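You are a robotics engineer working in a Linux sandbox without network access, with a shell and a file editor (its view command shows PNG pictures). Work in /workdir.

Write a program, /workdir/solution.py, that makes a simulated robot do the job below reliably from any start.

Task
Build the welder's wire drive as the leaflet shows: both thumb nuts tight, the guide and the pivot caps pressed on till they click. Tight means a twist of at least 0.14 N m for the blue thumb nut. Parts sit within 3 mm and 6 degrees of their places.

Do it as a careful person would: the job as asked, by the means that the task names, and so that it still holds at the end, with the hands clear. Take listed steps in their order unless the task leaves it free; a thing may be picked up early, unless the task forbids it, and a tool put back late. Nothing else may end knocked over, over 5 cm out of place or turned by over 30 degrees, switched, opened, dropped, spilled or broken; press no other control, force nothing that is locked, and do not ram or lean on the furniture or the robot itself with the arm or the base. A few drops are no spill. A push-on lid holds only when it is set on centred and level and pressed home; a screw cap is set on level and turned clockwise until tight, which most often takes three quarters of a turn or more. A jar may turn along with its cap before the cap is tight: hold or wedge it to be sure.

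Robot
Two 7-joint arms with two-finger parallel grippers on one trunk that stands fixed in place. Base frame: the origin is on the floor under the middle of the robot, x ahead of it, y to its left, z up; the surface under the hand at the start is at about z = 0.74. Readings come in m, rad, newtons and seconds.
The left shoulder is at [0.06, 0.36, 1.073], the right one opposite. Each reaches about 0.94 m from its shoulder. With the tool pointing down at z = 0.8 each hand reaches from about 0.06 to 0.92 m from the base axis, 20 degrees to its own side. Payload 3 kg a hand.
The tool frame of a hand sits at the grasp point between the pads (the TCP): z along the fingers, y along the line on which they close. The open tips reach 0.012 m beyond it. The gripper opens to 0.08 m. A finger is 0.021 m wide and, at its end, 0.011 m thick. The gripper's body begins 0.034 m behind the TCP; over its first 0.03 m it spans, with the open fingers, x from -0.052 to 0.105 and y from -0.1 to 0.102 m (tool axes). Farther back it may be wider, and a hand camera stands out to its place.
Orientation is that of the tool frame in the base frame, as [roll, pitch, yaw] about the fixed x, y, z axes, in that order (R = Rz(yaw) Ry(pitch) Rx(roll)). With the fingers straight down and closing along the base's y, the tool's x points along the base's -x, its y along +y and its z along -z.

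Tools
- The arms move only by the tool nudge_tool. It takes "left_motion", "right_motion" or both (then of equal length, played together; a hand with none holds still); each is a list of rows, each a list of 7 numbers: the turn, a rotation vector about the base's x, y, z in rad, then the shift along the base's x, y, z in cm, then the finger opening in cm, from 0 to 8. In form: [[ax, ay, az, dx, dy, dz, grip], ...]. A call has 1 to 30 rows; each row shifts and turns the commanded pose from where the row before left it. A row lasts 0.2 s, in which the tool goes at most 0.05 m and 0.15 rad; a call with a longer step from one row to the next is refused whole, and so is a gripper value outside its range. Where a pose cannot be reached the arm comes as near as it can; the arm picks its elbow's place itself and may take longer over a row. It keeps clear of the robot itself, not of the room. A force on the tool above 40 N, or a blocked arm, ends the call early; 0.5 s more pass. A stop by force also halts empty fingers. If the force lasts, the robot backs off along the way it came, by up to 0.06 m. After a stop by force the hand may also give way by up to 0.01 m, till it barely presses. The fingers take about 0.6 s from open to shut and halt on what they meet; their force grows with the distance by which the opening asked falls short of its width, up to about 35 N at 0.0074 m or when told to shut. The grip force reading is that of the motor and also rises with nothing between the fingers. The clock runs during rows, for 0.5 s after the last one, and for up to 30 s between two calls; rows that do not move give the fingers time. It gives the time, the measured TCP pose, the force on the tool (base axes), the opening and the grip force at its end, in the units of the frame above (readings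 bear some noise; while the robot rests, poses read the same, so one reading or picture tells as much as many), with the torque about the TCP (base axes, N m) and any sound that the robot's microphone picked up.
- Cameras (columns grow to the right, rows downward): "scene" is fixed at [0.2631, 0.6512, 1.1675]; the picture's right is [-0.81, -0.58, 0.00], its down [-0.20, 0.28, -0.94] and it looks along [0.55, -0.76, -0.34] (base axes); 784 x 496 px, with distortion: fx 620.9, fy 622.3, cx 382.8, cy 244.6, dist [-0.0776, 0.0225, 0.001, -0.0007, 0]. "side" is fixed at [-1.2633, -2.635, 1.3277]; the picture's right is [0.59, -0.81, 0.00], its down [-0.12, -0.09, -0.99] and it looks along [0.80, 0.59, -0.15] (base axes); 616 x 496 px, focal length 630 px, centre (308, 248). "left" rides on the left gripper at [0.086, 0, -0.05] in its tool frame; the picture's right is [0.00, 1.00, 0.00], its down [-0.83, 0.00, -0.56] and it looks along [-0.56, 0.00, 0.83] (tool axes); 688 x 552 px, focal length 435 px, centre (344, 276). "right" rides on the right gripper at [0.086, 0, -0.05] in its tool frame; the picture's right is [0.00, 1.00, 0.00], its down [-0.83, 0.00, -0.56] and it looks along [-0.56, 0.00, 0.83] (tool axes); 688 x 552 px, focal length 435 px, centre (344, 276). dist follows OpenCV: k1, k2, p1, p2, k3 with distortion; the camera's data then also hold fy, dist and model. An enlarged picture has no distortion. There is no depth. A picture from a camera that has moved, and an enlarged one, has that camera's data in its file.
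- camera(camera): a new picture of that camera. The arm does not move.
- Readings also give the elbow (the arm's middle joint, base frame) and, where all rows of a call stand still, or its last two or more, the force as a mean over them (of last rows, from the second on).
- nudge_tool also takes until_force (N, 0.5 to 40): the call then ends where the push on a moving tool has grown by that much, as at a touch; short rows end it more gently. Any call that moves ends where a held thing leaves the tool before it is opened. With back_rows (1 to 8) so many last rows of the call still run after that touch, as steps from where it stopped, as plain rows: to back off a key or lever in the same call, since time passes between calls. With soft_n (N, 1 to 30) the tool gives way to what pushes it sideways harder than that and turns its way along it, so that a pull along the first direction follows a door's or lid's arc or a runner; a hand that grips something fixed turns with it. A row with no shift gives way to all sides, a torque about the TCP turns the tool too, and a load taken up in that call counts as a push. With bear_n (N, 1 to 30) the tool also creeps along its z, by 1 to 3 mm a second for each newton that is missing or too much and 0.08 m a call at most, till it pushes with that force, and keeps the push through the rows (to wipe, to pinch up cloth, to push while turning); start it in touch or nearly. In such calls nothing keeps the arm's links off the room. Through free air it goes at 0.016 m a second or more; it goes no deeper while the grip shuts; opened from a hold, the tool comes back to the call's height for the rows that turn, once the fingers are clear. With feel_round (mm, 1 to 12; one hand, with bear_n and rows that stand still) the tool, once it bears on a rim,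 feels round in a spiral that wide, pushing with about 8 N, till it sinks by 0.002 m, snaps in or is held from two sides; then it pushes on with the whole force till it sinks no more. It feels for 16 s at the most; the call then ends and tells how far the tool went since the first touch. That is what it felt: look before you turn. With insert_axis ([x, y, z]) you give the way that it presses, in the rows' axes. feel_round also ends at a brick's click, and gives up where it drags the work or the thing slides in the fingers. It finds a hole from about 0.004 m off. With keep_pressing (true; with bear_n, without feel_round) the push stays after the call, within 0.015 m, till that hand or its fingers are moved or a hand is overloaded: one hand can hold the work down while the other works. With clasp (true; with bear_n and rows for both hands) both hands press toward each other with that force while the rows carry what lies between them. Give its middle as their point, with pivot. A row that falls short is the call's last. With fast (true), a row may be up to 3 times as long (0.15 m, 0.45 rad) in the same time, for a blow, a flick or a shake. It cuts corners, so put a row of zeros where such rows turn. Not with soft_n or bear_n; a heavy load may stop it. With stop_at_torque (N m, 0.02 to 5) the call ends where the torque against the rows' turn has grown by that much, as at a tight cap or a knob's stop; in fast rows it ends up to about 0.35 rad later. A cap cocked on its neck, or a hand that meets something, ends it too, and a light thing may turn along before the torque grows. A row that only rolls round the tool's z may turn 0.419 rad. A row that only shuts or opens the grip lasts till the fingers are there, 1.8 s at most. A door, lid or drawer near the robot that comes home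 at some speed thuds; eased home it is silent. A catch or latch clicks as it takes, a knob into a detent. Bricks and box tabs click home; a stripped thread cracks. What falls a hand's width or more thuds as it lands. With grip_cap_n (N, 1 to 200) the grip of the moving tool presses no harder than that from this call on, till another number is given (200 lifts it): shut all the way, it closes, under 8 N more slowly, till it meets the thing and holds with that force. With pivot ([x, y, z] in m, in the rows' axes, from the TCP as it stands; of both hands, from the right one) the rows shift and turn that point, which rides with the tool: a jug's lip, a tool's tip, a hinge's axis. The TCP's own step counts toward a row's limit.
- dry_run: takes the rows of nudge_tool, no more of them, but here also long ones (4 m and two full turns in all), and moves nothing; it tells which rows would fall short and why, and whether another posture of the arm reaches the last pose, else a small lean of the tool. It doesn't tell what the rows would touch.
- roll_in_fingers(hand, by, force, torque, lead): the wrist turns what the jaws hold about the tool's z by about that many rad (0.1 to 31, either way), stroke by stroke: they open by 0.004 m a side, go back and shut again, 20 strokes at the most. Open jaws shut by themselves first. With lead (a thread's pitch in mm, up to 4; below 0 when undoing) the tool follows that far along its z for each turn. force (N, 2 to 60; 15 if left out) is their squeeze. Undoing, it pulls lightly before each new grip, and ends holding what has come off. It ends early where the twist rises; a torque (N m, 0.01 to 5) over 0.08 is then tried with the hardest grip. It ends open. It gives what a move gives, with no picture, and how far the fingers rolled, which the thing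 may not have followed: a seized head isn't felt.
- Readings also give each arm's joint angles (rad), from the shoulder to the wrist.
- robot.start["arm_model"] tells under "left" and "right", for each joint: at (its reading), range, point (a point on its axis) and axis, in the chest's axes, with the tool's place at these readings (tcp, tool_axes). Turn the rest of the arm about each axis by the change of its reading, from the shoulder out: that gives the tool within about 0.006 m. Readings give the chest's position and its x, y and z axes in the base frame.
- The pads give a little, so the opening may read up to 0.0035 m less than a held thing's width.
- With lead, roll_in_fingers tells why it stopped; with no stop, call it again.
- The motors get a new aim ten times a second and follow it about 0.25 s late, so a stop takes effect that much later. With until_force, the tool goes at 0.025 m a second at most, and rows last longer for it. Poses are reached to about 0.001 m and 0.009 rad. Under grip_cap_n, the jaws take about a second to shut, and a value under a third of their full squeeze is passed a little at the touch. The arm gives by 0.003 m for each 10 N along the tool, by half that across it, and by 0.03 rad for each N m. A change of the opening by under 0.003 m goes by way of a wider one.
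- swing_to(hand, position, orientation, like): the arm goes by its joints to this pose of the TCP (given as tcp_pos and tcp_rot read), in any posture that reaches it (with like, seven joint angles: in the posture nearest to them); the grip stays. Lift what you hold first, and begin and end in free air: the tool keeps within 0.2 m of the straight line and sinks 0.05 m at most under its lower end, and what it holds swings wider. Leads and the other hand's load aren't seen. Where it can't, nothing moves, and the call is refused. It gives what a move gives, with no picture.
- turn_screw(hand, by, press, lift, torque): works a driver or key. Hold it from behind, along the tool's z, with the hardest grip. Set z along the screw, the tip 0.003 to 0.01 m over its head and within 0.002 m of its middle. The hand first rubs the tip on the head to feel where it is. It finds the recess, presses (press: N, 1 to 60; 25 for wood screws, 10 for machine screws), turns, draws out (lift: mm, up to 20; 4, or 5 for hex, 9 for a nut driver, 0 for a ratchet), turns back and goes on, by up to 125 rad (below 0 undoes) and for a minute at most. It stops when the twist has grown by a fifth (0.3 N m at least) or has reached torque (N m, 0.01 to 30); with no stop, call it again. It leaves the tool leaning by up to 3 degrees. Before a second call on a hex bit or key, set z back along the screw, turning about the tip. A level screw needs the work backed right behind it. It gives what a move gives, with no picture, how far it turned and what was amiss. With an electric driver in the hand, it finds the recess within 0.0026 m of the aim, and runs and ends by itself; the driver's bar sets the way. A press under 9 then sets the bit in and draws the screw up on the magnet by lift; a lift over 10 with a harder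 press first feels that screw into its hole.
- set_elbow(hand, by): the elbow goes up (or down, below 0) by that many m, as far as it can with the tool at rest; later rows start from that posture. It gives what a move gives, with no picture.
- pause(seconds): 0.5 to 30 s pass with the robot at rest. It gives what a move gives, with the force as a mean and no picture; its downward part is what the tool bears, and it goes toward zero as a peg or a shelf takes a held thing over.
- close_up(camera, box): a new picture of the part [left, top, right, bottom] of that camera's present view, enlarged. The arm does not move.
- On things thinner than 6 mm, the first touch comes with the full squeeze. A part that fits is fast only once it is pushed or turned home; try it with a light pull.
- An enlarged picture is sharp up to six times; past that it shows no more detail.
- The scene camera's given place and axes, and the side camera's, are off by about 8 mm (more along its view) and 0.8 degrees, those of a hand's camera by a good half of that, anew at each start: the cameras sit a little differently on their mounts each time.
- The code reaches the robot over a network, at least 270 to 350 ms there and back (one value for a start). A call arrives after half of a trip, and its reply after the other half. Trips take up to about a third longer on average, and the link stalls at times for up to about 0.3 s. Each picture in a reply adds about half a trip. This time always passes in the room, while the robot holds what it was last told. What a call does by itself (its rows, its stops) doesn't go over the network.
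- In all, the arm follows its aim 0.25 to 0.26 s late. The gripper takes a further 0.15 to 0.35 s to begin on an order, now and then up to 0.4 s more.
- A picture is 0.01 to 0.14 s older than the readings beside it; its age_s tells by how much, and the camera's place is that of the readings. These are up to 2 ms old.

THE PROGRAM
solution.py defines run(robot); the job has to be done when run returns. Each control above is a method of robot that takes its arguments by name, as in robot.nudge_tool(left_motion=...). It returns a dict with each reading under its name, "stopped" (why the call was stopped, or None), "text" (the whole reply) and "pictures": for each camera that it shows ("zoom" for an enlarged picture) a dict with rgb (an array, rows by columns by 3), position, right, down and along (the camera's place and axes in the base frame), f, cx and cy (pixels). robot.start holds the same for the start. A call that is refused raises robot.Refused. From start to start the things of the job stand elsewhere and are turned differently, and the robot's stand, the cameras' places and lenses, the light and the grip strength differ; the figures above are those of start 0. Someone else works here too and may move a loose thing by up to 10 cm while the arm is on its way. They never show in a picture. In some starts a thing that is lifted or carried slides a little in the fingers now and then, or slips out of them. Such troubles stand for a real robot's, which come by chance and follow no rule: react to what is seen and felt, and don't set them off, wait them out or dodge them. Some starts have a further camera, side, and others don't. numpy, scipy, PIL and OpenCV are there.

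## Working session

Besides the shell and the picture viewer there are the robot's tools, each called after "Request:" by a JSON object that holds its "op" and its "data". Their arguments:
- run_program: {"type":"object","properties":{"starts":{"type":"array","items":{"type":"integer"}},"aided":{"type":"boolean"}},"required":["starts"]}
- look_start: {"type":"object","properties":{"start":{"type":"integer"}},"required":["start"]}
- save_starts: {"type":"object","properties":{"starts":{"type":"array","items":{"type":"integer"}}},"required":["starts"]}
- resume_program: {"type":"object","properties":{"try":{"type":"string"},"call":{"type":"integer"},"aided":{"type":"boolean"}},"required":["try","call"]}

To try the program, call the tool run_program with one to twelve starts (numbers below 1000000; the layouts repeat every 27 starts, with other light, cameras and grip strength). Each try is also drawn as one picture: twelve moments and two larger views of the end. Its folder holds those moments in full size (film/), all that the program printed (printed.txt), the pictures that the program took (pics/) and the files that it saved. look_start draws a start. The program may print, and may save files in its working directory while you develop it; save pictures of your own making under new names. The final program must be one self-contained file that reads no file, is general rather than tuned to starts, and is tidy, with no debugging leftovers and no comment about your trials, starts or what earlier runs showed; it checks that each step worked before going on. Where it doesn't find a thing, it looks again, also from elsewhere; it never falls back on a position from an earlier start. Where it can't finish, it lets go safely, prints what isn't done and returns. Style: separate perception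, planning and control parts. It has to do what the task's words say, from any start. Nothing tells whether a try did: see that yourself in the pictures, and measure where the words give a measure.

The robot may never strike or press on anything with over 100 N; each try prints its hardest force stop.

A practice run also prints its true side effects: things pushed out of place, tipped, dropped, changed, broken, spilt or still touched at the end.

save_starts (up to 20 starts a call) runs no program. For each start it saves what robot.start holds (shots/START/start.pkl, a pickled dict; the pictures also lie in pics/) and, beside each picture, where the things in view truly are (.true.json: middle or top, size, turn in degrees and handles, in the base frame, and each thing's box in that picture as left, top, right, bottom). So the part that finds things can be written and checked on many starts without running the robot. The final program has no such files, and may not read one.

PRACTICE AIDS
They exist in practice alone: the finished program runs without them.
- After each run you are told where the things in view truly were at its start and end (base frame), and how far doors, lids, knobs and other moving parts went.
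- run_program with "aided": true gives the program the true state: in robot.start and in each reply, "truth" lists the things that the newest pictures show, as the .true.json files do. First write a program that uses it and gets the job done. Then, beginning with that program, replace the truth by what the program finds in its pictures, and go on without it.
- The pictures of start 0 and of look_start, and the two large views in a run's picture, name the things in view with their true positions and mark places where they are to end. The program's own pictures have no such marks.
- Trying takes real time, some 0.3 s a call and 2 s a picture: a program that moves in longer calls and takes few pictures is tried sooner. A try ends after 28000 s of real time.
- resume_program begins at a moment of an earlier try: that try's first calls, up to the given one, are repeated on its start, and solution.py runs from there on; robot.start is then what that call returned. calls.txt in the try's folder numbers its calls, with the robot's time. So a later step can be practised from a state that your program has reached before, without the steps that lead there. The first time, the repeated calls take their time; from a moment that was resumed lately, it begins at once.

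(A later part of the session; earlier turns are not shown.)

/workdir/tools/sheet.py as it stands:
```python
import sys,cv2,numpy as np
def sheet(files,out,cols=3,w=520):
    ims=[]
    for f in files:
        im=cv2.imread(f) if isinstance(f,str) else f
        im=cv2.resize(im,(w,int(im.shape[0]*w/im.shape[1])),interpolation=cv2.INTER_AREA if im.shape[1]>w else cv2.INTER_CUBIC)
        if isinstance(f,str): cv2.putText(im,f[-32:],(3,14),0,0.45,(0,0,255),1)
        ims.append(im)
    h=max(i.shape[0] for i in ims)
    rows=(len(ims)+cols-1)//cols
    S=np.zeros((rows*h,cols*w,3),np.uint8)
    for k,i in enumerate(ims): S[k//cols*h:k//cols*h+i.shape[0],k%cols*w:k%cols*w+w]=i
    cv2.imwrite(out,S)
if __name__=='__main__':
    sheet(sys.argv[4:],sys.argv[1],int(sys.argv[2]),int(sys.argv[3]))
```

Request:
{"op": "run_program", "data": {"starts": [353,354,355,356,357,358,359,360,361,362,363,364]}}

```text
start 353: the program ran to its end; ended at 933 s after 420 calls; force stops 0; side effects: none; picture: runs/036_start353/film.png
truly, at the start (base frame, m): drive plate middle [0.749, 0.213, 0.787], turned -36.0 degrees; brass pinion middle [0.631, -0.141, 0.77], turned -110.0 degrees; black roll gear middle [0.667, -0.058, 0.768], turned -110.0 degrees; silver feed roll middle [0.603, -0.221, 0.766], turned -110.0 degrees; red pressure arm middle [0.83, -0.126, 0.773], turned -110.0 degrees; black roll gear middle [0.749, -0.116, 0.768], turned 107.0 degrees; silver feed roll middle [0.671, -0.254, 0.766], turned 138.0 degrees; red pressure arm middle [0.793, -0.23, 0.773], turned -110.0 degrees; blue thumb nut middle [0.688, -0.161, 0.77], turned -110.0 degrees; yellow pivot cap middle [0.74, -0.23, 0.767], turned -110.0 degrees; blue thumb nut middle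 [0.743, -0.181, 0.77], turned -110.0 degrees; yellow pivot cap middle [0.68, -0.112, 0.767], turned -2.0 degrees; white wire guide middle [0.786, -0.292, 0.774], turned 126.0 degrees; drive parts board middle [0.718, -0.166, 0.75], turned -110.0 degrees
truly, at the end (base frame, m): drive plate middle [0.749, 0.213, 0.787], turned -36.0 degrees; brass pinion middle [0.713, 0.164, 0.796], turned -107.0 degrees; black roll gear middle [0.703, 0.201, 0.794], turned -110.0 degrees; silver feed roll middle [0.703, 0.201, 0.808], turned -108.0 degrees; red pressure arm middle [0.787, 0.179, 0.815], turned 144.0 degrees; black roll gear middle [0.751, 0.165, 0.794], turned 106.0 degrees; silver feed roll middle [0.752, 0.165, 0.808], turned 137.0 degrees; red pressure arm middle [0.705, 0.239, 0.815], turned -36.0 degrees; blue thumb nut middle [0.703, 0.2, 0.824], turned 149.0 degrees; yellow pivot cap middle [0.807, 0.165, 0.833], turned -111.0 degrees; blue thumb nut middle [0.751, 0.165, 0.824], turned 178.0 degrees; yellow pivot cap middle [0.685, 0.253, 0.833], turned 0.0 degrees; white wire guide middle [0.738, 0.198, 0.806], turned 144.0 degrees; drive parts board middle [0.718, -0.166, 0.75], turned -110.0 degrees

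start 354: the program ran to its end; ended at 833 s after 395 calls; force stops 0; side effects: none; picture: runs/036_start354/film.png
truly, at the start (base frame, m): drive plate middle [0.68, 0.245, 0.787], turned -46.0 degrees; brass pinion middle [0.652, -0.091, 0.77], turned -85.0 degrees; black roll gear middle [0.639, -0.029, 0.768], turned -176.0 degrees; silver feed roll middle [0.659, -0.175, 0.766], turned -85.0 degrees; red pressure arm middle [0.842, 0.025, 0.773], turned 107.0 degrees; black roll gear middle [0.728, 0.007, 0.768], turned -85.0 degrees; silver feed roll middle [0.765, -0.183, 0.766], turned 24.0 degrees; red pressure arm middle [0.839, -0.099, 0.773], turned 108.0 degrees; blue thumb nut middle [0.711, -0.085, 0.77], turned -85.0 degrees; yellow pivot cap middle [0.787, -0.125, 0.767], turned -85.0 degrees; blue thumb nut middle [0.769, -0.08, 0.77], turned -85.0 degrees; yellow pivot cap middle [0.833, -0.176, 0.767], turned 42.0 degrees; white wire guide middle [0.781, 0.04, 0.774], turned -47.0 degrees; drive parts board middle [0.741, -0.077, 0.75], turned -85.0 degrees
truly, at the end (base frame, m): drive plate middle [0.68, 0.245, 0.787], turned -47.0 degrees; brass pinion middle [0.635, 0.203, 0.796], turned -85.0 degrees; black roll gear middle [0.632, 0.241, 0.794], turned -176.0 degrees; silver feed roll middle [0.632, 0.241, 0.808], turned -85.0 degrees; red pressure arm middle [0.711, 0.204, 0.815], turned 134.0 degrees; black roll gear middle [0.674, 0.198, 0.794], turned -88.0 degrees; silver feed roll middle [0.674, 0.198, 0.808], turned 23.0 degrees; red pressure arm middle [0.641, 0.279, 0.815], turned -45.0 degrees; blue thumb nut middle [0.632, 0.241, 0.824], turned 177.0 degrees; yellow pivot cap middle [0.625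, 0.296, 0.833], turned -85.0 degrees; blue thumb nut middle [0.673, 0.198, 0.824], turned -98.0 degrees; yellow pivot cap middle [0.728, 0.187, 0.833], turned 40.0 degrees; white wire guide middle [0.666, 0.232, 0.806], turned -46.0 degrees
Setback: the black roll gear isn't where it was
Setback: the yellow pivot cap isn't where it was

start 355: the program ran to its end; ended at 840 s after 381 calls; force stops 0; side effects: none; picture: runs/036_start355/film.png
truly, at the start (base frame, m): drive plate middle [0.688, 0.294, 0.787], turned -170.0 degrees; brass pinion middle [0.673, -0.015, 0.77], turned 150.0 degrees; black roll gear middle [0.686, 0.042, 0.768], turned -104.0 degrees; silver feed roll middle [0.639, -0.127, 0.766], turned -104.0 degrees; red pressure arm middle [0.856, -0.009, 0.773], turned -104.0 degrees; black roll gear middle [0.763, 0.023, 0.768], turned -104.0 degrees; silver feed roll middle [0.759, -0.146, 0.766], turned -8.0 degrees; red pressure arm middle [0.829, -0.116, 0.773], turned -104.0 degrees; blue thumb nut middle [0.718, -0.059, 0.77], turned -104.0 degrees; yellow pivot cap middle [0.823, -0.198, 0.767], turned 172.0 degrees; blue thumb nut middle [0.696, -0.095, 0.77], turned -15.0 degrees; yellow pivot cap middle [0.756, -0.031, 0.767], turned 159.0 degrees; white wire guide middle [0.804, -0.029, 0.774], turned -104.0 degrees; drive parts board middle [0.748, -0.061, 0.75], turned -104.0 degrees
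truly, at the end (base frame, m): drive plate middle [0.687, 0.295, 0.787], turned -170.0 degrees; brass pinion middle [0.677, 0.355, 0.796], turned 151.0 degrees; black roll gear middle [0.652, 0.326, 0.794], turned -114.0 degrees; silver feed roll middle [0.711, 0.336, 0.808], turned -103.0 degrees; red pressure arm middle [0.636, 0.29, 0.815], turned 9.0 degrees; black roll gear middle [0.711, 0.336, 0.794], turned -121.0 degrees; silver feed roll middle [0.652, 0.326, 0.808], turned -7.0 degrees; red pressure arm middle [0.737, 0.308, 0.815], turned -169.0 degrees; blue thumb nut middle [0.711, 0.336, 0.824], turned -177.0 degrees; yellow pivot cap middle [0.613, 0.287, 0.833], turned 172.0 degrees; blue thumb nut middle [0.651, 0.326, 0.824], turned -83.0 degrees; yellow pivot cap middle [0.76, 0.312, 0.833], turned 160.0 degrees; white wire guide middle [0.684, 0.313, 0.806], turned -170.0 degrees
truly, parts that move: brown mailer front wall turns from 90 (shut) to 0 (open) degrees: 0 at the start, 0 to 0 on the way, 0 at the end
Setback: the red pressure arm isn't where it was

start 356: the program ran to its end; ended at 866 s after 388 calls; force stops 0; side effects: none; picture: runs/036_start356/film.png
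truly, at the start (base frame, m): drive plate middle [0.708, 0.244, 0.787], turned -88.0 degrees; brass pinion middle [0.649, -0.067, 0.77], turned 103.0 degrees; black roll gear middle [0.706, 0.039, 0.768], turned -119.0 degrees; silver feed roll middle [0.618, -0.112, 0.766], turned -119.0 degrees; red pressure arm middle [0.857, -0.053, 0.773], turned -119.0 degrees; black roll gear middle [0.776, 0.001, 0.768], turned -119.0 degrees; silver feed roll middle [0.679, -0.146, 0.766], turned -119.0 degrees; red pressure arm middle [0.805, -0.15, 0.773], turned -119.0 degrees; blue thumb nut middle [0.684, -0.015, 0.77], turned -70.0 degrees; yellow pivot cap middle [0.752, -0.142, 0.767], turned -119.0 degrees; blue thumb nut middle [0.712, -0.108, 0.77], turned -141.0 degrees; yellow pivot cap middle [0.716, -0.061, 0.767], turned 48.0 degrees; white wire guide middle [0.835, -0.003, 0.774], turned 2.0 degrees; drive parts board middle [0.74, -0.076, 0.75], turned -119.0 degrees
truly, at the end (base frame, m): drive plate middle [0.708, 0.244, 0.787], turned -88.0 degrees; brass pinion middle [0.647, 0.241, 0.796], turned 103.0 degrees; black roll gear middle [0.669, 0.273, 0.794], turned -118.0 degrees; silver feed roll middle [0.67, 0.272, 0.808], turned -118.0 degrees; red pressure arm middle [0.705, 0.193, 0.815], turned 92.0 degrees; black roll gear middle [0.672, 0.212, 0.794], turned -116.0 degrees; silver feed roll middle [0.672, 0.212, 0.808], turned -119.0 degrees; red pressure arm middle [0.702, 0.295, 0.815], turned -85.0 degrees; blue thumb nut middle [0.669, 0.272, 0.824], turned -152.0 degrees; yellow pivot cap middle [0.706, 0.169, 0.833], turned -130.0 degrees; blue thumb nut middle [0.672, 0.213, 0.824], turned -175.0 degrees; yellow pivot cap middle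 [0.7, 0.319, 0.833], turned 47.0 degrees; white wire guide middle [0.689, 0.243, 0.806], turned -88.0 degrees
Setback: the yellow pivot cap isn't where it was

start 357: the program ran to its end; ended at 1134 s after 485 calls; force stops 0; side effects: none; picture: runs/036_start357/film.png
truly, at the start (base frame, m): drive plate middle [0.785, 0.165, 0.787], turned -154.0 degrees; brass pinion middle [0.627, -0.205, 0.77], turned 5.0 degrees; black roll gear middle [0.623, -0.089, 0.768], turned 155.0 degrees; silver feed roll middle [0.667, -0.267, 0.766], turned 103.0 degrees; red pressure arm middle [0.812, -0.053, 0.773], turned 14.0 degrees; black roll gear middle [0.72, -0.113, 0.768], turned 177.0 degrees; silver feed roll middle [0.719, -0.264, 0.766], turned -83.0 degrees; red pressure arm middle [0.844, -0.234, 0.773], turned 110.0 degrees; blue thumb nut middle [0.793, -0.258, 0.77], turned 100.0 degrees; yellow pivot cap middle [0.711, -0.203, 0.767], turned -112.0 degrees; blue thumb nut middle [0.756, -0.173, 0.77], turned -83.0 degrees; yellow pivot cap middle [0.796, -0.173, 0.767], turned -81.0 degrees; white wire guide middle [0.772, -0.1, 0.774], turned 44.0 degrees; drive parts board middle [0.728, -0.172, 0.75], turned -83.0 degrees
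truly, at the end (base frame, m): drive plate middle [0.775, 0.166, 0.787], turned -155.0 degrees; brass pinion middle [0.749, 0.222, 0.796], turned 11.0 degrees; black roll gear middle [0.787, 0.213, 0.794], turned 158.0 degrees; silver feed roll middle [0.787, 0.213, 0.808], turned 102.0 degrees; red pressure arm middle [0.819, 0.192, 0.815], turned -155.0 degrees; black roll gear middle [0.732, 0.187, 0.794], turned -150.0 degrees; silver feed roll middle [0.732, 0.187, 0.808], turned -85.0 degrees; red pressure arm middle [0.667, -0.053, 0.766], turned 101.0 degrees; blue thumb nut middle [0.732, 0.187, 0.824], turned 96.0 degrees; yellow pivot cap middle [0.711, -0.203, 0.767], turned -112.0 degrees; blue thumb nut middle [0.787, 0.213, 0.824], turned -144.0 degrees; yellow pivot cap middle [0.796, -0.173, 0.767], turned -81.0 degrees; white wire guide middle [0.767, 0.183, 0.806], turned 25.0 degrees; drive parts board middle [0.728, -0.172, 0.75], turned -83.0 degrees
Setback: the left hand was stopped on its way: stopped in row 11 (left hand): the held thing left the tool; the commanded pose is now the measured one
Stopped: no way was found to fit the red pressure arm at (75, 24) mm on the plate
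Not done: red pressure arm at (75, 24) mm on the plate
Not done: yellow pivot cap at (-75, 24) mm on the plate
Not done: yellow pivot cap at (75, 24) mm on the plate

start 358: the program ran to its end; ended at 975 s after 445 calls; force stops 0; side effects: none; picture: runs/036_start358/film.png
truly, at the start (base frame, m): drive plate middle [0.759, 0.238, 0.787], turned 63.0 degrees; brass pinion middle [0.647, -0.113, 0.77], turned 151.0 degrees; black roll gear middle [0.668, -0.047, 0.768], turned -105.0 degrees; silver feed roll middle [0.603, -0.229, 0.766], turned 5.0 degrees; red pressure arm middle [0.837, -0.101, 0.773], turned -105.0 degrees; black roll gear middle [0.746, -0.067, 0.768], turned -105.0 degrees; silver feed roll middle [0.686, -0.233, 0.766], turned -105.0 degrees; red pressure arm middle [0.809, -0.207, 0.773], turned -105.0 degrees; blue thumb nut middle [0.706, -0.13, 0.77], turned 40.0 degrees; yellow pivot cap middle [0.74, -0.178, 0.767], turned 28.0 degrees; blue thumb nut middle [0.767, -0.132, 0.77], turned 126.0 degrees; yellow pivot cap middle [0.732, -0.266, 0.767], turned 123.0 degrees; white wire guide middle [0.667, -0.177, 0.774], turned -29.0 degrees
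truly, at the end (base frame, m): drive plate middle [0.759, 0.237, 0.787], turned 63.0 degrees; brass pinion middle [0.813, 0.21, 0.796], turned 151.0 degrees; black roll gear middle [0.779, 0.194, 0.794], turned -106.0 degrees; silver feed roll middle [0.806, 0.247, 0.808], turned 6.0 degrees; red pressure arm middle [0.785, 0.281, 0.815], turned -119.0 degrees; black roll gear middle [0.806, 0.247, 0.794], turned -24.0 degrees; silver feed roll middle [0.779, 0.194, 0.808], turned -106.0 degrees; red pressure arm middle [0.74, 0.19, 0.815], turned 65.0 degrees; blue thumb nut middle [0.779, 0.194, 0.824], turned -31.0 degrees; yellow pivot cap middle [0.729, 0.168, 0.833], turned 28.0 degrees; blue thumb nut middle [0.806, 0.247, 0.824], turned 20.0 degrees; yellow pivot cap middle [0.797, 0.302, 0.833], turned 125.0 degrees; white wire guide middle [0.775, 0.229, 0.806], turned 64.0 degrees; drive parts board middle [0.729, -0.151, 0.75], turned -105.0 degrees
Setback: the red pressure arm has left the fingers
Setback: the right hand was stopped on its way: stopped in row 1 (right hand): the held thing left the tool; the commanded pose is now the measured one
Setback: the right hand was stopped on its way: stopped in row 12 (right hand): the held thing left the tool; the commanded pose is now the measured one
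Setback: the yellow pivot cap has turned in the fingers
Setback: the left hand was stopped on its way: stopped in row 15 (left hand): the held thing left the tool; the commanded pose is now the measured one

start 359: the program ran to its end; ended at 939 s after 409 calls; force stops 0; side effects: none; picture: runs/036_start359/film.png
truly, at the start (base frame, m): drive plate middle [0.771, 0.165, 0.787], turned -139.0 degrees; brass pinion middle [0.632, -0.127, 0.77], turned -102.0 degrees; black roll gear middle [0.656, -0.04, 0.768], turned -102.0 degrees; silver feed roll middle [0.614, -0.21, 0.766], turned -102.0 degrees; red pressure arm middle [0.739, -0.03, 0.773], turned 167.0 degrees; black roll gear middle [0.717, -0.087, 0.768], turned 105.0 degrees; silver feed roll middle [0.682, -0.225, 0.766], turned -102.0 degrees; red pressure arm middle [0.828, -0.153, 0.773], turned -90.0 degrees; blue thumb nut middle [0.69, -0.14, 0.77], turned -102.0 degrees; yellow pivot cap middle [0.751, -0.201, 0.767], turned -102.0 degrees; blue thumb nut middle [0.796, -0.237, 0.77], turned -89.0 degrees; yellow pivot cap middle [0.74, -0.248, 0.767], turned -102.0 degrees; white wire guide middle [0.841, -0.078, 0.774], turned -132.0 degrees; drive parts board middle [0.721, -0.141, 0.75], turned -102.0 degrees
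truly, at the end (base frame, m): drive plate middle [0.772, 0.165, 0.787], turned -139.0 degrees; brass pinion middle [0.732, 0.211, 0.796], turned -113.0 degrees; black roll gear middle [0.77, 0.212, 0.794], turned -88.0 degrees; silver feed roll middle [0.77, 0.212, 0.808], turned -113.0 degrees; red pressure arm middle [0.807, 0.201, 0.815], turned -139.0 degrees; black roll gear middle [0.725, 0.173, 0.794], turned 127.0 degrees; silver feed roll middle [0.725, 0.173, 0.808], turned -103.0 degrees; red pressure arm middle [0.73, 0.135, 0.815], turned 40.0 degrees; blue thumb nut middle [0.77, 0.212, 0.824], turned -119.0 degrees; yellow pivot cap middle [0.712, 0.119, 0.833], turned -99.0 degrees; blue thumb nut middle [0.725, 0.173, 0.824], turned 0.0 degrees; yellow pivot cap middle [0.825, 0.217, 0.833], turned -103.0 degrees; white wire guide middle [0.76, 0.179, 0.806], turned -139.0 degrees; drive parts board middle [0.721, -0.141, 0.75], turned -102.0 degrees
Setback: the blue thumb nut isn't where it was

start 360: the program ran to its end; ended at 811 s after 354 calls; force stops 0; side effects: none; picture: runs/036_start360/film.png
truly, at the start (base frame, m): drive plate middle [0.654, 0.287, 0.787], turned -78.0 degrees; brass pinion middle [0.608, 0.005, 0.77], turned -53.0 degrees; black roll gear middle [0.6, 0.093, 0.768], turned -102.0 degrees; silver feed roll middle [0.624, -0.095, 0.766], turned -87.0 degrees; red pressure arm middle [0.797, 0.081, 0.773], turned -87.0 degrees; black roll gear middle [0.699, 0.084, 0.768], turned -87.0 degrees; silver feed roll middle [0.684, -0.101, 0.766], turned 10.0 degrees; red pressure arm middle [0.799, -0.066, 0.773], turned 96.0 degrees; blue thumb nut middle [0.694, 0.024, 0.77], turned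 10.0 degrees; yellow pivot cap middle [0.724, -0.035, 0.767], turned -170.0 degrees; blue thumb nut middle [0.782, 0.005, 0.77], turned -38.0 degrees; yellow pivot cap middle [0.757, -0.098, 0.767], turned -87.0 degrees; white wire guide middle [0.735, 0.035, 0.774], turned -63.0 degrees; drive parts board middle [0.709, 0.0, 0.75], turned -87.0 degrees
truly, at the end (base frame, m): drive plate middle [0.652, 0.287, 0.787], turned -77.0 degrees; brass pinion middle [0.593, 0.273, 0.796], turned -53.0 degrees; black roll gear middle [0.623, 0.249, 0.794], turned -102.0 degrees; silver feed roll middle [0.61, 0.308, 0.808], turned -96.0 degrees; red pressure arm middle [0.659, 0.236, 0.815], turned 102.0 degrees; black roll gear middle [0.61, 0.308, 0.794], turned -88.0 degrees; silver feed roll middle [0.623, 0.249, 0.808], turned 11.0 degrees; red pressure arm middle [0.636, 0.335, 0.815], turned -77.0 degrees; blue thumb nut middle [0.61, 0.308, 0.824], turned -73.0 degrees; yellow pivot cap middle [0.631, 0.359, 0.833], turned -169.0 degrees; blue thumb nut middle [0.623, 0.249, 0.824], turned -73.0 degrees; yellow pivot cap middle [0.664, 0.212, 0.833], turned -89.0 degrees; white wire guide middle [0.634, 0.282, 0.806], turned -77.0 degrees
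Setback: the white wire guide has turned in the fingers

start 361: the program ran to its end; ended at 887 s after 397 calls; force stops 0; side effects: none; picture: runs/036_start361/film.png
truly, at the start (base frame, m): drive plate middle [0.772, 0.313, 0.787], turned -151.0 degrees; brass pinion middle [0.667, -0.096, 0.77], turned 153.0 degrees; black roll gear middle [0.653, 0.01, 0.768], turned -77.0 degrees; silver feed roll middle [0.688, -0.161, 0.766], turned -77.0 degrees; red pressure arm middle [0.828, 0.042, 0.773], turned -77.0 degrees; black roll gear middle [0.731, 0.028, 0.768], turned -77.0 degrees; silver feed roll middle [0.805, -0.149, 0.766], turned 129.0 degrees; red pressure arm middle [0.853, -0.065, 0.773], turned -77.0 degrees; blue thumb nut middle [0.789, -0.081, 0.77], turned -168.0 degrees; yellow pivot cap middle [0.781, 0.058, 0.767], turned -43.0 degrees; blue thumb nut middle [0.783, -0.025, 0.77], turned -69.0 degrees; yellow pivot cap middle [0.876, -0.129, 0.767], turned 34.0 degrees; white wire guide middle [0.735, -0.101, 0.774], turned -5.0 degrees; drive parts board middle [0.755, -0.053, 0.75], turned -77.0 degrees
truly, at the end (base frame, m): drive plate middle [0.772, 0.313, 0.787], turned -151.0 degrees; brass pinion middle [0.742, 0.366, 0.796], turned 153.0 degrees; black roll gear middle [0.728, 0.331, 0.794], turned -65.0 degrees; silver feed roll middle [0.78, 0.36, 0.808], turned -84.0 degrees; red pressure arm middle [0.814, 0.341, 0.815], turned -150.0 degrees; black roll gear middle [0.78, 0.36, 0.794], turned -68.0 degrees; silver feed roll middle [0.727, 0.331, 0.808], turned 129.0 degrees; red pressure arm middle [0.725, 0.292, 0.815], turned 26.0 degrees; blue thumb nut middle [0.78, 0.36, 0.824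], turned 124.0 degrees; yellow pivot cap middle [0.835, 0.353, 0.833], turned -42.0 degrees; blue thumb nut middle [0.728, 0.331, 0.824], turned -132.0 degrees; yellow pivot cap middle [0.704, 0.281, 0.833], turned 44.0 degrees; white wire guide middle [0.763, 0.329, 0.806], turned 29.0 degrees

start 362: the program ran to its end; ended at 776 s after 351 calls; force stops 0; side effects: none; picture: runs/036_start362/film.png
truly, at the start (base frame, m): drive plate middle [0.668, 0.254, 0.787], turned -94.0 degrees; brass pinion middle [0.617, -0.09, 0.77], turned 34.0 degrees; black roll gear middle [0.639, 0.024, 0.768], turned -94.0 degrees; silver feed roll middle [0.64, -0.165, 0.766], turned 43.0 degrees; red pressure arm middle [0.821, 0.021, 0.773], turned 77.0 degrees; black roll gear middle [0.715, 0.033, 0.768], turned -121.0 degrees; silver feed roll middle [0.69, -0.107, 0.766], turned 55.0 degrees; red pressure arm middle [0.807, -0.107, 0.773], turned -94.0 degrees; blue thumb nut middle [0.701, -0.048, 0.77], turned -93.0 degrees; yellow pivot cap middle [0.819, -0.175, 0.767], turned -162.0 degrees; blue thumb nut middle [0.745, -0.073, 0.77], turned -94.0 degrees; yellow pivot cap middle [0.772, -0.012, 0.767], turned -6.0 degrees; white wire guide middle [0.651, -0.043, 0.774], turned 23.0 degrees
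truly, at the end (base frame, m): drive plate middle [0.668, 0.254, 0.787], turned -94.0 degrees; brass pinion middle [0.607, 0.258, 0.796], turned 34.0 degrees; black roll gear middle [0.629, 0.226, 0.794], turned -94.0 degrees; silver feed roll middle [0.629, 0.227, 0.808], turned 44.0 degrees; red pressure arm middle [0.66, 0.203, 0.815], turned 85.0 degrees; black roll gear middle [0.633, 0.286, 0.794], turned -117.0 degrees; silver feed roll middle [0.633, 0.286, 0.808], turned 56.0 degrees; red pressure arm middle [0.666, 0.305, 0.815], turned -95.0 degrees; blue thumb nut middle [0.633, 0.286, 0.824], turned -176.0 degrees; yellow pivot cap middle [0.658, 0.179, 0.833], turned -161.0 degrees; blue thumb nut middle [0.629, 0.227, 0.824], turned -167.0 degrees; yellow pivot cap middle [0.669, 0.329, 0.833], turned -6.0 degrees; white wire guide middle [0.65, 0.255, 0.806], turned 86.0 degrees

start 363: the program ran to its end; ended at 840 s after 374 calls; force stops 0; side effects: none; picture: runs/036_start363/film.png
truly, at the start (base frame, m): drive plate middle [0.682, 0.294, 0.787], turned -28.0 degrees; brass pinion middle [0.621, -0.033, 0.77], turned -104.0 degrees; black roll gear middle [0.641, 0.061, 0.768], turned 32.0 degrees; silver feed roll middle [0.61, -0.129, 0.766], turned -47.0 degrees; red pressure arm middle [0.817, 0.003, 0.773], turned -104.0 degrees; black roll gear middle [0.725, 0.035, 0.768], turned -104.0 degrees; silver feed roll middle [0.669, -0.132, 0.766], turned -104.0 degrees; red pressure arm middle [0.791, -0.104, 0.773], turned -104.0 degrees; blue thumb nut middle [0.699, -0.022, 0.77], turned 108.0 degrees; yellow pivot cap middle [0.738, -0.109, 0.767], turned -104.0 degrees; blue thumb nut middle [0.76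, -0.168, 0.77], turned 78.0 degrees; yellow pivot cap middle [0.761, -0.055, 0.767], turned -136.0 degrees; white wire guide middle [0.689, -0.079, 0.774], turned -143.0 degrees; drive parts board middle [0.71, -0.049, 0.75], turned -104.0 degrees
truly, at the end (base frame, m): drive plate middle [0.681, 0.294, 0.787], turned -29.0 degrees; brass pinion middle [0.652, 0.24, 0.796], turned -99.0 degrees; black roll gear middle [0.637, 0.275, 0.794], turned 32.0 degrees; silver feed roll middle [0.637, 0.275, 0.808], turned -46.0 degrees; red pressure arm middle [0.724, 0.265, 0.815], turned 151.0 degrees; black roll gear middle [0.69, 0.247, 0.794], turned -101.0 degrees; silver feed roll middle [0.69, 0.247, 0.808], turned -103.0 degrees; red pressure arm middle [0.634, 0.314, 0.815], turned -28.0 degrees; blue thumb nut middle [0.637, 0.275, 0.824], turned 27.0 degrees; yellow pivot cap middle [0.745, 0.253, 0.833], turned -104.0 degrees; blue thumb nut middle [0.69, 0.247, 0.824], turned 76.0 degrees; yellow pivot cap middle [0.613, 0.325, 0.833], turned -137.0 degrees; white wire guide middle [0.672, 0.277, 0.806], turned 152.0 degrees
Setback: the red pressure arm at (-75, 24) mm on the plate isn't down on its seat
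Setback: the left hand was stopped on its way: stopped in row 16 (left hand): the held thing left the tool; the commanded pose is now the measured one
Setback: the red pressure arm isn't where it was

start 364: the program ran to its end; ended at 1059 s after 484 calls; force stops 0; side effects: none; picture: runs/036_start364/film.png
truly, at the start (base frame, m): drive plate middle [0.733, 0.184, 0.787], turned 52.0 degrees; brass pinion middle [0.694, -0.221, 0.77], turned -59.0 degrees; black roll gear middle [0.659, -0.083, 0.768], turned -75.0 degrees; silver feed roll middle [0.806, -0.13, 0.766], turned -167.0 degrees; red pressure arm middle [0.818, -0.042, 0.773], turned 14.0 degrees; black roll gear middle [0.736, -0.062, 0.768], turned -75.0 degrees; silver feed roll middle [0.768, -0.234, 0.766], turned -75.0 degrees; red pressure arm middle [0.861, -0.151, 0.773], turned -75.0 degrees; blue thumb nut middle [0.739, -0.175, 0.77], turned 108.0 degrees; yellow pivot cap middle [0.791, -0.18, 0.767], turned 24.0 degrees; blue thumb nut middle [0.816, -0.223, 0.77], turned 108.0 degrees; yellow pivot cap middle [0.886, -0.214, 0.767], turned 131.0 degrees; white wire guide middle [0.688, -0.145, 0.774], turned 160.0 degrees; drive parts board middle [0.764, -0.142, 0.75], turned -75.0 degrees
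truly, at the end (base frame, m): drive plate middle [0.733, 0.184, 0.787], turned 52.0 degrees; brass pinion middle [0.78, 0.146, 0.796], turned -57.0 degrees; black roll gear middle [0.743, 0.137, 0.794], turned -77.0 degrees; silver feed roll middle [0.743, 0.137, 0.808], turned -167.0 degrees; red pressure arm middle [0.705, 0.141, 0.815], turned 52.0 degrees; black roll gear middle [0.78, 0.184, 0.794], turned -58.0 degrees; silver feed roll middle [0.78, 0.184, 0.808], turned -75.0 degrees; red pressure arm middle [0.768, 0.221, 0.815], turned -128.0 degrees; blue thumb nut middle [0.743, 0.137, 0.824], turned 33.0 degrees; yellow pivot cap middle [0.69, 0.122, 0.833], turned 25.0 degrees; blue thumb nut middle [0.78, 0.184, 0.824], turned 106.0 degrees; yellow pivot cap middle [0.783, 0.24, 0.833], turned 131.0 degrees; white wire guide middle [0.747, 0.172, 0.806], turned -128.0 degrees
Setback: the left hand was stopped on its way: stopped in row 8 (left hand): the held thing left the tool; the commanded pose is now the measured one
Setback: the right hand was stopped on its way: stopped in row 11 (right hand): the held thing left the tool; the commanded pose is now the measured one
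Setback: the right hand was stopped on its way: stopped in row 12 (right hand): the held thing left the tool; the commanded pose is now the measured one
```

View /workdir/runs/036_start357/film.png

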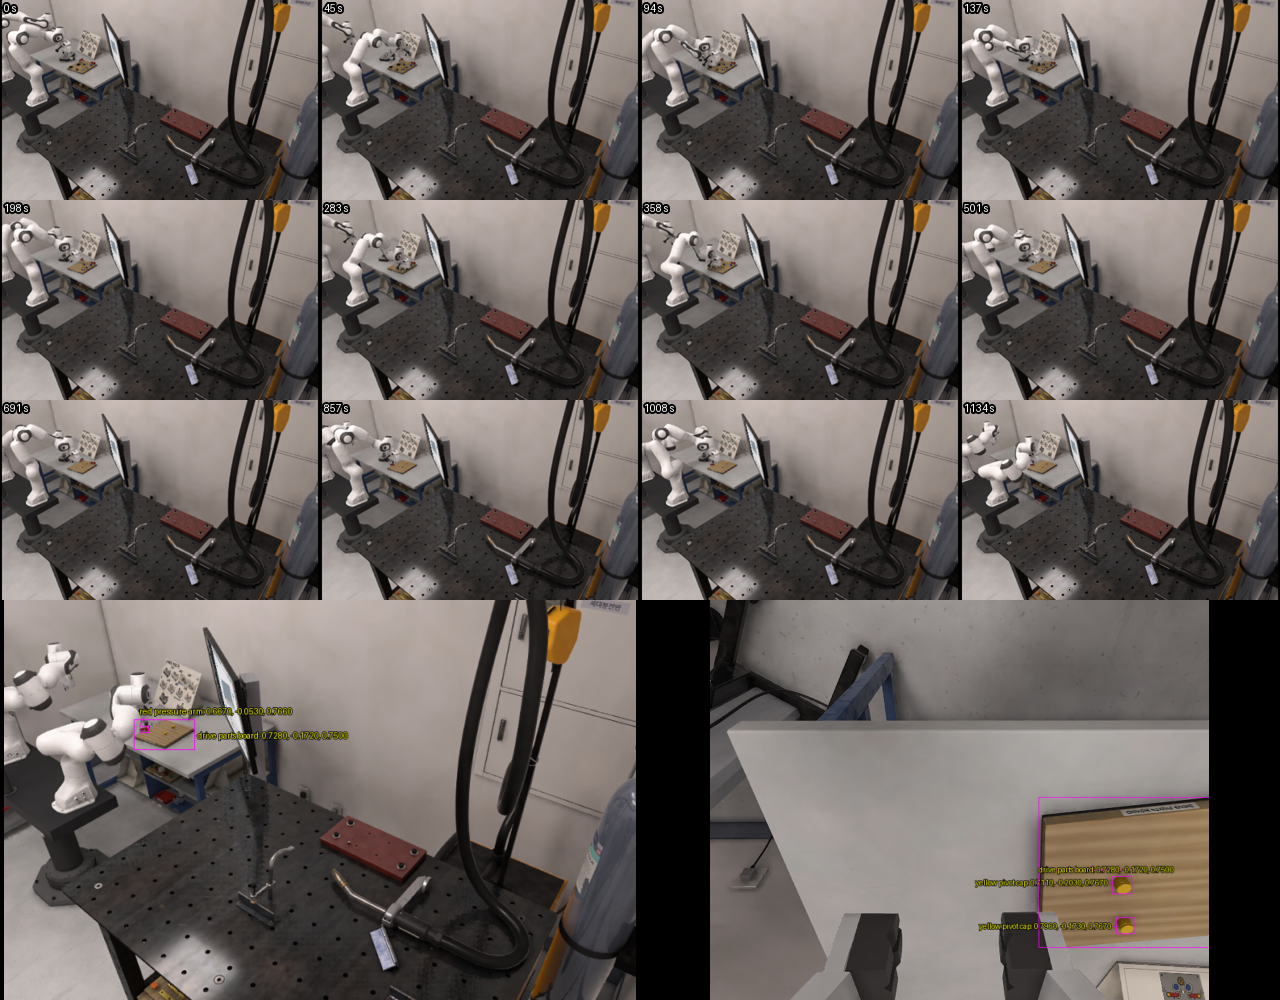

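```bash
cd /workdir; ls runs/036_start357/pics | grep png | tail -50 | tr '\n' ' '; tail -90 runs/036_start357/calls.txt | awk '{printf "%s %s %s; ", $1,$2,$4}'; cat tools/pics.py
```

```text
427_zoom.png 429_zoom.png 431_right.png 433_zoom.png 435_zoom.png 437_zoom.png 440_left.png 444_zoom.png 446_zoom.png 448_zoom.png 451_left.png 453_zoom.png 455_zoom.png 457_zoom.png 459_left.png 461_zoom.png 464_zoom.png 466_zoom.png 468_left.png 470_left.png 472_left.png 475_zoom.png 477_zoom.png 479_zoom.png 482_zoom.png 485_zoom.png 487_zoom.png 489_left.png 491_zoom.png 493_zoom.png 495_zoom.png 497_left.png 500_zoom.png 502_zoom.png 504_zoom.png 507_left.png 511_right.png 513_zoom.png 515_zoom.png 517_zoom.png 519_right.png 521_zoom.png 523_zoom.png 525_zoom.png 527_right.png 529_right.png 531_right.png 533_zoom.png 535_zoom.png 538_zoom.png 396 916.2 nudge_tool; 397 916.6 close_up; 398 924.5 nudge_tool; 399 928.0 nudge_tool; 400 928.3 camera; 401 932.7 nudge_tool; 402 933.1 close_up; 403 936.6 nudge_tool; 404 937.0 close_up; 405 940.5 nudge_tool; 406 940.9 close_up; 407 945.4 nudge_tool; 408 945.8 camera; 409 950.8 nudge_tool; 410 951.2 close_up; 411 954.7 nudge_tool; 412 955.1 close_up; 413 958.6 nudge_tool; 414 959.0 close_up; 415 966.3 nudge_tool; 416 966.7 camera; 417 972.3 nudge_tool; 418 972.7 camera; 419 975.7 nudge_tool; 420 976.2 camera; 421 980.1 nudge_tool; 422 983.9 nudge_tool; 423 984.3 close_up; 424 987.8 nudge_tool; 425 988.1 close_up; 426 991.7 nudge_tool; 427 992.2 close_up; 428 1000.2 nudge_tool; 429 1004.1 nudge_tool; 430 1004.5 close_up; 431 1008.1 nudge_tool; 432 1008.5 close_up; 433 1012.0 nudge_tool; 434 1012.4 close_up; 435 1017.4 nudge_tool; 436 1017.8 camera; 437 1021.6 nudge_tool; 438 1022.0 close_up; 439 1025.5 nudge_tool; 440 1025.9 close_up; 441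 1029.4 nudge_tool; 442 1029.8 close_up; 443 1035.1 nudge_tool; 444 1035.5 camera; 445 1038.5 nudge_tool; 446 1042.4 nudge_tool; 447 1042.8 close_up; 448 1045.3 nudge_tool; 449 1045.7 close_up; 450 1049.8 nudge_tool; 451 1050.2 close_up; 452 1056.7 nudge_tool; 453 1059.7 nudge_tool; 454 1060.2 camera; 455 1064.6 nudge_tool; 456 1067.1 nudge_tool; 457 1067.4 camera; 458 1071.8 nudge_tool; 459 1072.1 close_up; 460 1074.5 nudge_tool; 461 1075.0 close_up; 462 1079.0 nudge_tool; 463 1079.4 close_up; 464 1085.8 nudge_tool; 465 1086.2 camera; 466 1090.2 nudge_tool; 467 1090.6 close_up; 468 1093.2 nudge_tool; 469 1093.6 close_up; 470 1097.7 nudge_tool; 471 1098.2 close_up; 472 1105.2 nudge_tool; 473 1105.6 camera; 474 1109.0 nudge_tool; 475 1109.4 camera; 476 1113.1 nudge_tool; 477 1113.5 camera; 478 1117.4 nudge_tool; 479 1117.8 close_up; 480 1120.4 nudge_tool; 481 1120.8 close_up; 482 1124.8 nudge_tool; 483 1125.2 close_up; 484 1130.6 nudge_tool; 485 1134.1 nudge_tool; import sys,glob,os,json,cv2,numpy as np
sys.path.insert(0,'tools'); from sheet import sheet
def files(run): return sorted(f for f in glob.glob(f'runs/{run}/pics/*.png') if not os.path.basename(f).startswith('000'))
def load(f):
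    j=json.load(open(f[:-4]+'.json')); j['rgb']=cv2.imread(f)[:,:,::-1].copy()
    return j
if __name__=='__main__':
    cols,w=int(sys.argv[1]),int(sys.argv[2]); out=[]
    for a in sys.argv[3:]:
        run,idx=a.split(':'); F=files(run)
        out+=[F[int(i)-1] for i in idx.split(',')]
    sheet(out,'v/a.png',cols,w)
```

```bash
cd /workdir && python3 - <<'E'
import sys; sys.path.insert(0,'tools')
from sheet import sheet
P='runs/036_start357/pics/'
sheet([P+n+'.png' for n in ['431_right','433_zoom','435_zoom','437_zoom','444_zoom','446_zoom']],'v/a.png',3,460)
E
```

```text
(no output)
```

View /workdir/v/a.png

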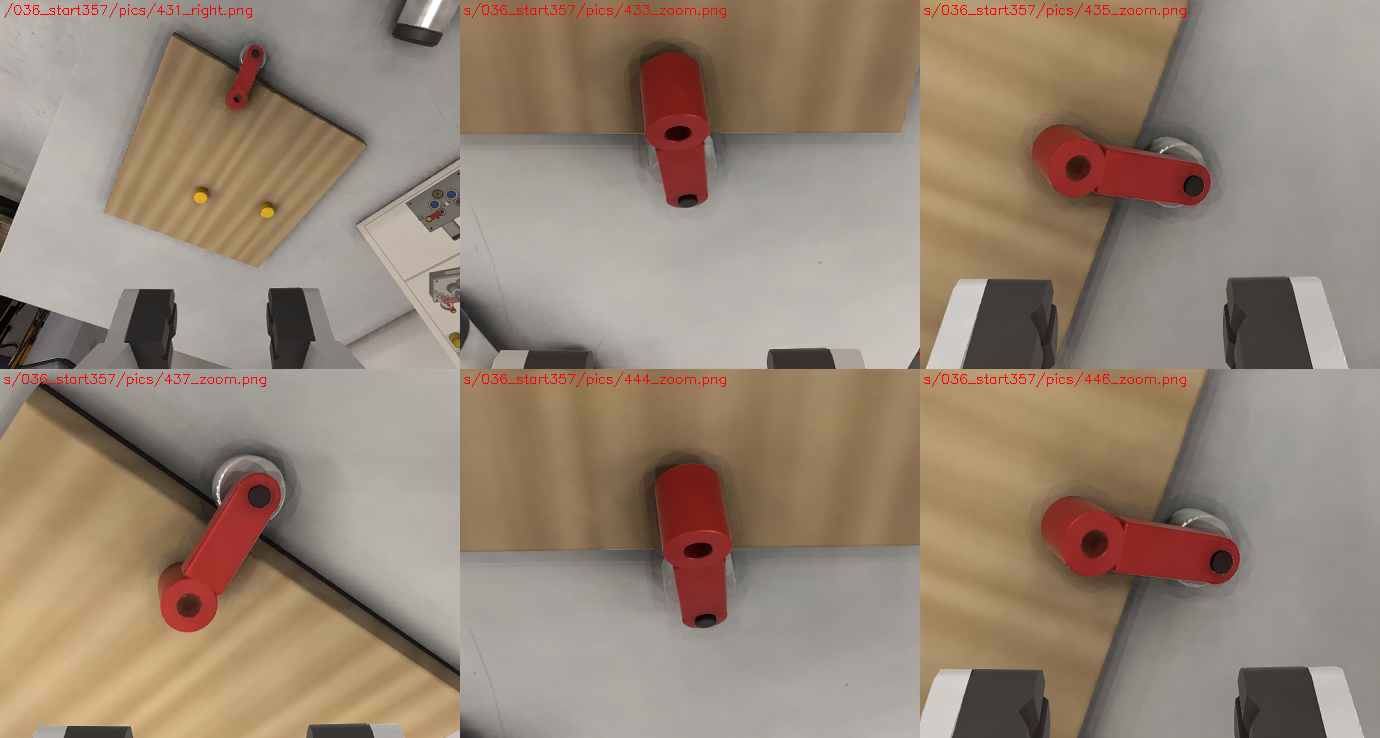

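```bash
cd /workdir && ls tools; cat tools/dev.py | head -80; cat tools/mk.sh; grep -n "PROPPED" src/*.py
```

```text
cases.py
d.sh
dev.py
drops.py
dropsim.py
e.sh
ed.py
endtest.py
f.sh
far.py
final.py
ik.py
lay.py
leaf.py
lib.py
mk.sh
n.sh
pairs.py
pics.py
plansim.py
poptest.py
s.sh
sheet.py
short.py
show.py
t_board.py
t_fall.py
t_fall2.py
t_fall3.py
t_fall4.py
t_fall5.py
t_prop.py
t_route.py
t_slide.py
t_tip.py
t_tip2.py
tab.py
top.py
topple.py
xlib.py


import pickle, os, time, sys
np.set_printoptions(precision=2,suppress=True,linewidth=250)
NOTES=open('notes.txt','w') if not os.environ.get('NO_NOTES') else None
VERBOSE=[False]
def fmt(a):
    if isinstance(a,Kind): return a.name.split()[-1]+(f'F{FALLEN.index(a)}' if a.fall else '')
    if isinstance(a,(float,np.floating)): return f'{a:.2f}'
    if isinstance(a,Transfer): return f'{a.side} cost {a.cost:.1f} w{a.grip.width*1000:.0f} askew {a.grip.askew/DEG:.0f} seat {a.to_seat} lean {a.pick.lean/DEG:.0f} yaw {a.pick.yaw/DEG:.0f}->{a.place.yaw/DEG:.0f} at {np.round(a.pick.pos*1000)} to {np.round((a.target or a.place).pos*1000)} {fmt(a.part.kind) if a.part.kind.fall else str()} {str() if a.target else a.place.lean/DEG}'
    if isinstance(a,Bench): return f'board {np.round(a.board.pos*1000)} n={len(a.loose)} missing {[fmt(k) for k in a.missing()]} '+' '.join(f'{fmt(p.kind)}{np.round(p.pose.pos*1000)}' for p in a.loose)
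    if isinstance(a,Hand):
        r=a.reply; ks=[l[:260] for l in r['text'].split('\n') if not l.startswith(('left_','right_','chest','time_s','left joints','right joints'))]
        return f"{a.side[0]} t{r.get('time_s')} p{np.round(a.pos*1000,1)} y{a.pose.yaw/DEG:.0f} F{a.reading('contact_force')} M{a.reading('moment')} o{a.opening*1000:.1f} g{a.reading('grasp_force')} "+' '.join(ks)
    return str(a)
def note(*a):
    s=' '.join(map(fmt,a))
    if NOTES: NOTES.write(s+'\n'); NOTES.flush()
    if VERBOSE[0]: print(s)
def true_parts(truth):
    out=[]
    for t in truth:
        for k in LOOKS:
            if k.name==t['name']:
                p=Pose(np.array([*t['centre'][:2],t['foot_top_z'][0]]),t['yaw']*DEG)
                if k is ARM: p=Pose(p.place([-0.024,0,0]),p.yaw)
                out.append(Part(k,p))
    return out
def true_plate(truth):
    t=[t for t in truth if t['name']=='drive plate'][0]
    p=Pose(np.array([*t['centre'][:2],0.786]),t['yaw']*DEG); return Pose(p.place([0,-0.028,0]),p.yaw)
def true_bench(th):
    tb=[t for t in th if 'board' in t['name']][0]
    return Bench(true_plate(th),Pose(np.array([*tb['centre'][:2],0.76]),tb['yaw']*DEG),true_parts(th))
_dev=Hand.developed; NPIC=[0]
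def _developed(self,reply,name):
    NPIC[0]+=1; note('pic',NPIC[0],self.side,*[l for l in reply['text'].splitlines() if l.startswith('heard')]); return _dev(self,reply,name)
Hand.developed=_developed
cd /workdir; cat src/*.py tools/dev.py > tools/lib.py; cp tools/lib.py solution.py
src/a_model.py:232:PROPPED = tuple(propped_disc(kind, tilt) for kind in (GEAR, PINION, ROLL) for tilt in range(17, 60, 10))
src/a_model.py:233:FALLEN = (*GUIDES_ON_TUBE, GUIDE_ON_SIDE, *ARMS_ON_SIDE, *PROPPED)
src/b_perception.py:224:    if kind in PROPPED:
src/b_perception.py:271:    must_face = yaws is None and kind in PROPPED
src/b_perception.py:341:                if margin > max(best, -0.03 if kind.fall and kind not in PROPPED else 0.06):
```

```bash
cd /workdir && cat tools/topple.py | head -70; echo ------; head -50 tools/dropsim.py; echo ------; head -40 tools/t_prop.py; python3 -c "import mujoco" ; python3 -c "import pybullet"
```

```text
def topple(job,kind,grip,rng):
    bench=job.bench; best=None
    for part in [p for p in bench.loose if p.kind is kind]:
        for side in SHOULDER:
            for lean in (-36,-28,-20):
                for pose,cost in grip_options(side,part.pose,grip,lean*DEG,bench.obstacles(but=part),bench.far_edge):
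                    c=cost+(lean+36)/8+rng.random()
                    if best is None or c<best[0]: best=(c,part,side,pose)
    if best is None: return False
    _,part,side,pose=best; hand=job.hands[side]; spot=free_spots(bench,part)[0]
    job.take(Transfer(0,part,side,grip,pose,pose,part.pose,False))
    goal=ToolPose(spot+UP*rng.uniform(0.04,0.055),bearing(side,spot)+rng.uniform(-1,1),pose.lean)
    job.carry(hand,goal)
    hand.go_along([(goal.raised(0.03),0.015),(replace(goal.raised(0.03),lean=30*DEG),0.015)])
    hand.lower(replace(goal.raised(-0.012),lean=30*DEG),force=3,slow=0.01)
    job.let_go(hand); return True
def run(robot):
    job=Job(robot); job.survey_plate(); job.survey_board()
    rng=np.random.default_rng(int(job.bench.plate.pos[0]*1e6))
    for kind,grip in ((GUIDE,GUIDE.grips[0]),(ARM,ARM.grips[1]),(GUIDE,GUIDE.grips[1]),(ARM,ARM.grips[1])):
        try:
            job.empty_hands()
            if not topple(job,kind,grip,rng): print('no topple',kind.name); continue
        except Setback as s: print('topple setback',s)
        seat=[s for s in SEATS if s.kind is kind][0]; log=[]
        for k in range(9):
            try:
                job.empty_hands()
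                if job.bench.missing(): job.search_parts()
                if job.bench.missing(): log.append('MISSING'); break
                lying=[p for p in job.bench.loose if p.kind.fall]
                if not lying: log.append('stands'); break
                plan=plan_next_move(job.builder.side,job.bench,seat,lying); note('PLAN',kind,plan)
                if plan is None: log.append('NOPLAN '+fmt(lying[0].kind)); break
                log.append(fmt(plan.part.kind)+(' stage' if plan.target else f' tip{plan.pick.lean/DEG:.0f}'))
                job.stage(plan) if plan.target else job.tip_up(plan)
            except Setback as s: note('SETBACK',s); log.append(str(s)[:70])
        print(kind.name,log,'pic',NPIC[0])
        if log[-1]!='stands': break
    job.stand_clear()
------
import os,sys,time; os.environ['NO_NOTES']='1'; sys.path.insert(0,'tools')
from lib import *
from lay import things
from collections import Counter
import pickle
rng=np.random.default_rng(int(sys.argv[1])); tot=Counter(); bad=Counter(); cases=[]
t0=time.time()
for it in range(int(sys.argv[2])):
    s=int(rng.integers(27)); b=true_bench(things(s)); n=int(rng.integers(12))
    for seat in SEATS[:n+1]:
        part=min([p for p in b.loose if p.kind is seat.kind],key=lambda p:norm(p.pose.pos-SHOULDER['left'])); b.loose.remove(part); b.fitted.append(seat)
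    b.fitted.pop(); kind=seat.kind
    start=part.pose.pos; goal=seat.on(b.plate).pos; via=plan_route(b,kind,start,goal)
    for _ in range(200):
        u=rng.random()*2; p=start+u*(via-start) if u<1 else via+(u-1)*(goal-via)
        p=b.on_surface(p+rng.normal(0,15*MM,3)); yaw=rng.uniform(-3.14,3.14); k=kind
        where={40:'table',60:'board',86:'plate'}[int(round(p[2]*1000))-700]
        if where=='board' and rng.random()<0.8: continue
        edge=b.to_board_edge(p)
        if where=='table' and kind in(GEAR,ROLL,PINION) and edge<kind.radius:
            q=b.board.local(p); ax=np.abs(q[:2]).argmax(); yaw=b.board.yaw+ax*np.pi/2+(q[ax]<0)*np.pi
            ks=[f for f in PROPPED if f.standing is kind]
            def miss(f):
                tilt=np.arccos(f.fall.axes[2,2]); return abs(20*MM/np.tan(tilt)-kind.radius*np.cos(tilt)-f.fall.foot[0]-edge)
            k=min(ks,key=miss); where='propped'
            if miss(k)>5*MM: continue
            obs=np.concatenate([placed_bulk(PLATE_BULK,b.plate)])
        else:
            if kind in(GUIDE,ARM) and where=='table' and rng.random()<0.6:
                ks=[f for f in FALLEN if f.standing is kind]; k=ks[rng.integers(len(ks))]; where='table-fallen'
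            obs=b.obstacles(); obs=obs[obs[:,2]>p[2]+MM]
        new=Part(k,Pose(p-rot_z(yaw)@k.middle*(where!='propped'),yaw))
        if gap_between(new.bulk,obs)>0: break
    else: continue
    b.loose.append(new)
    plan=plan_next_move('left',b,seat,[new])
    key=(where,fmt(kind)); tot[key]+=1
    if plan is None: bad[key]+=1; cases.append((s,n,FALLEN.index(k) if k.fall else -1,new.pose.pos,new.pose.yaw,where,gap_between(new.bulk,obs)))
print(time.time()-t0)
for w in sorted({k[0] for k in tot}): print(w,' '.join(f'{k[1]} {bad[k]}/{tot[k]}' for k in sorted(tot) if k[0]==w))
pickle.dump(cases,open(f'/tmp/cases{sys.argv[1]}.pkl','wb'))
------
from t_fall import *
import time
run='021_start253'
GS=[k for k in LOOKS if k.standing is GEAR]
t=time.time(); out=trial(run,[24,25,36,37,53,54],[0.664,0.072,0.74],GS,0.04); print(time.time()-t)
save(out,3)
for i in (19,21,23):
    v=view(run,i); places=grid_round(np.array([0.72,0.1,0.74]),0.38,1.2*MM)
    for K in (GEAR,PINION,ROLL):
        t=time.time(); r=find_parts(v,places[v.clear_of_fingers(places)],[k for k in PROPPED if k.standing is K]); print(i,K.name,round(time.time()-t,1),[(fmt(p.kind),np.round(p.pose.pos*1000).tolist()) for p in r])Traceback (most recent call last):
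  File "<string>", line 1, in <module>
    import pybullet
ModuleNotFoundError: No module named 'pybullet'
```

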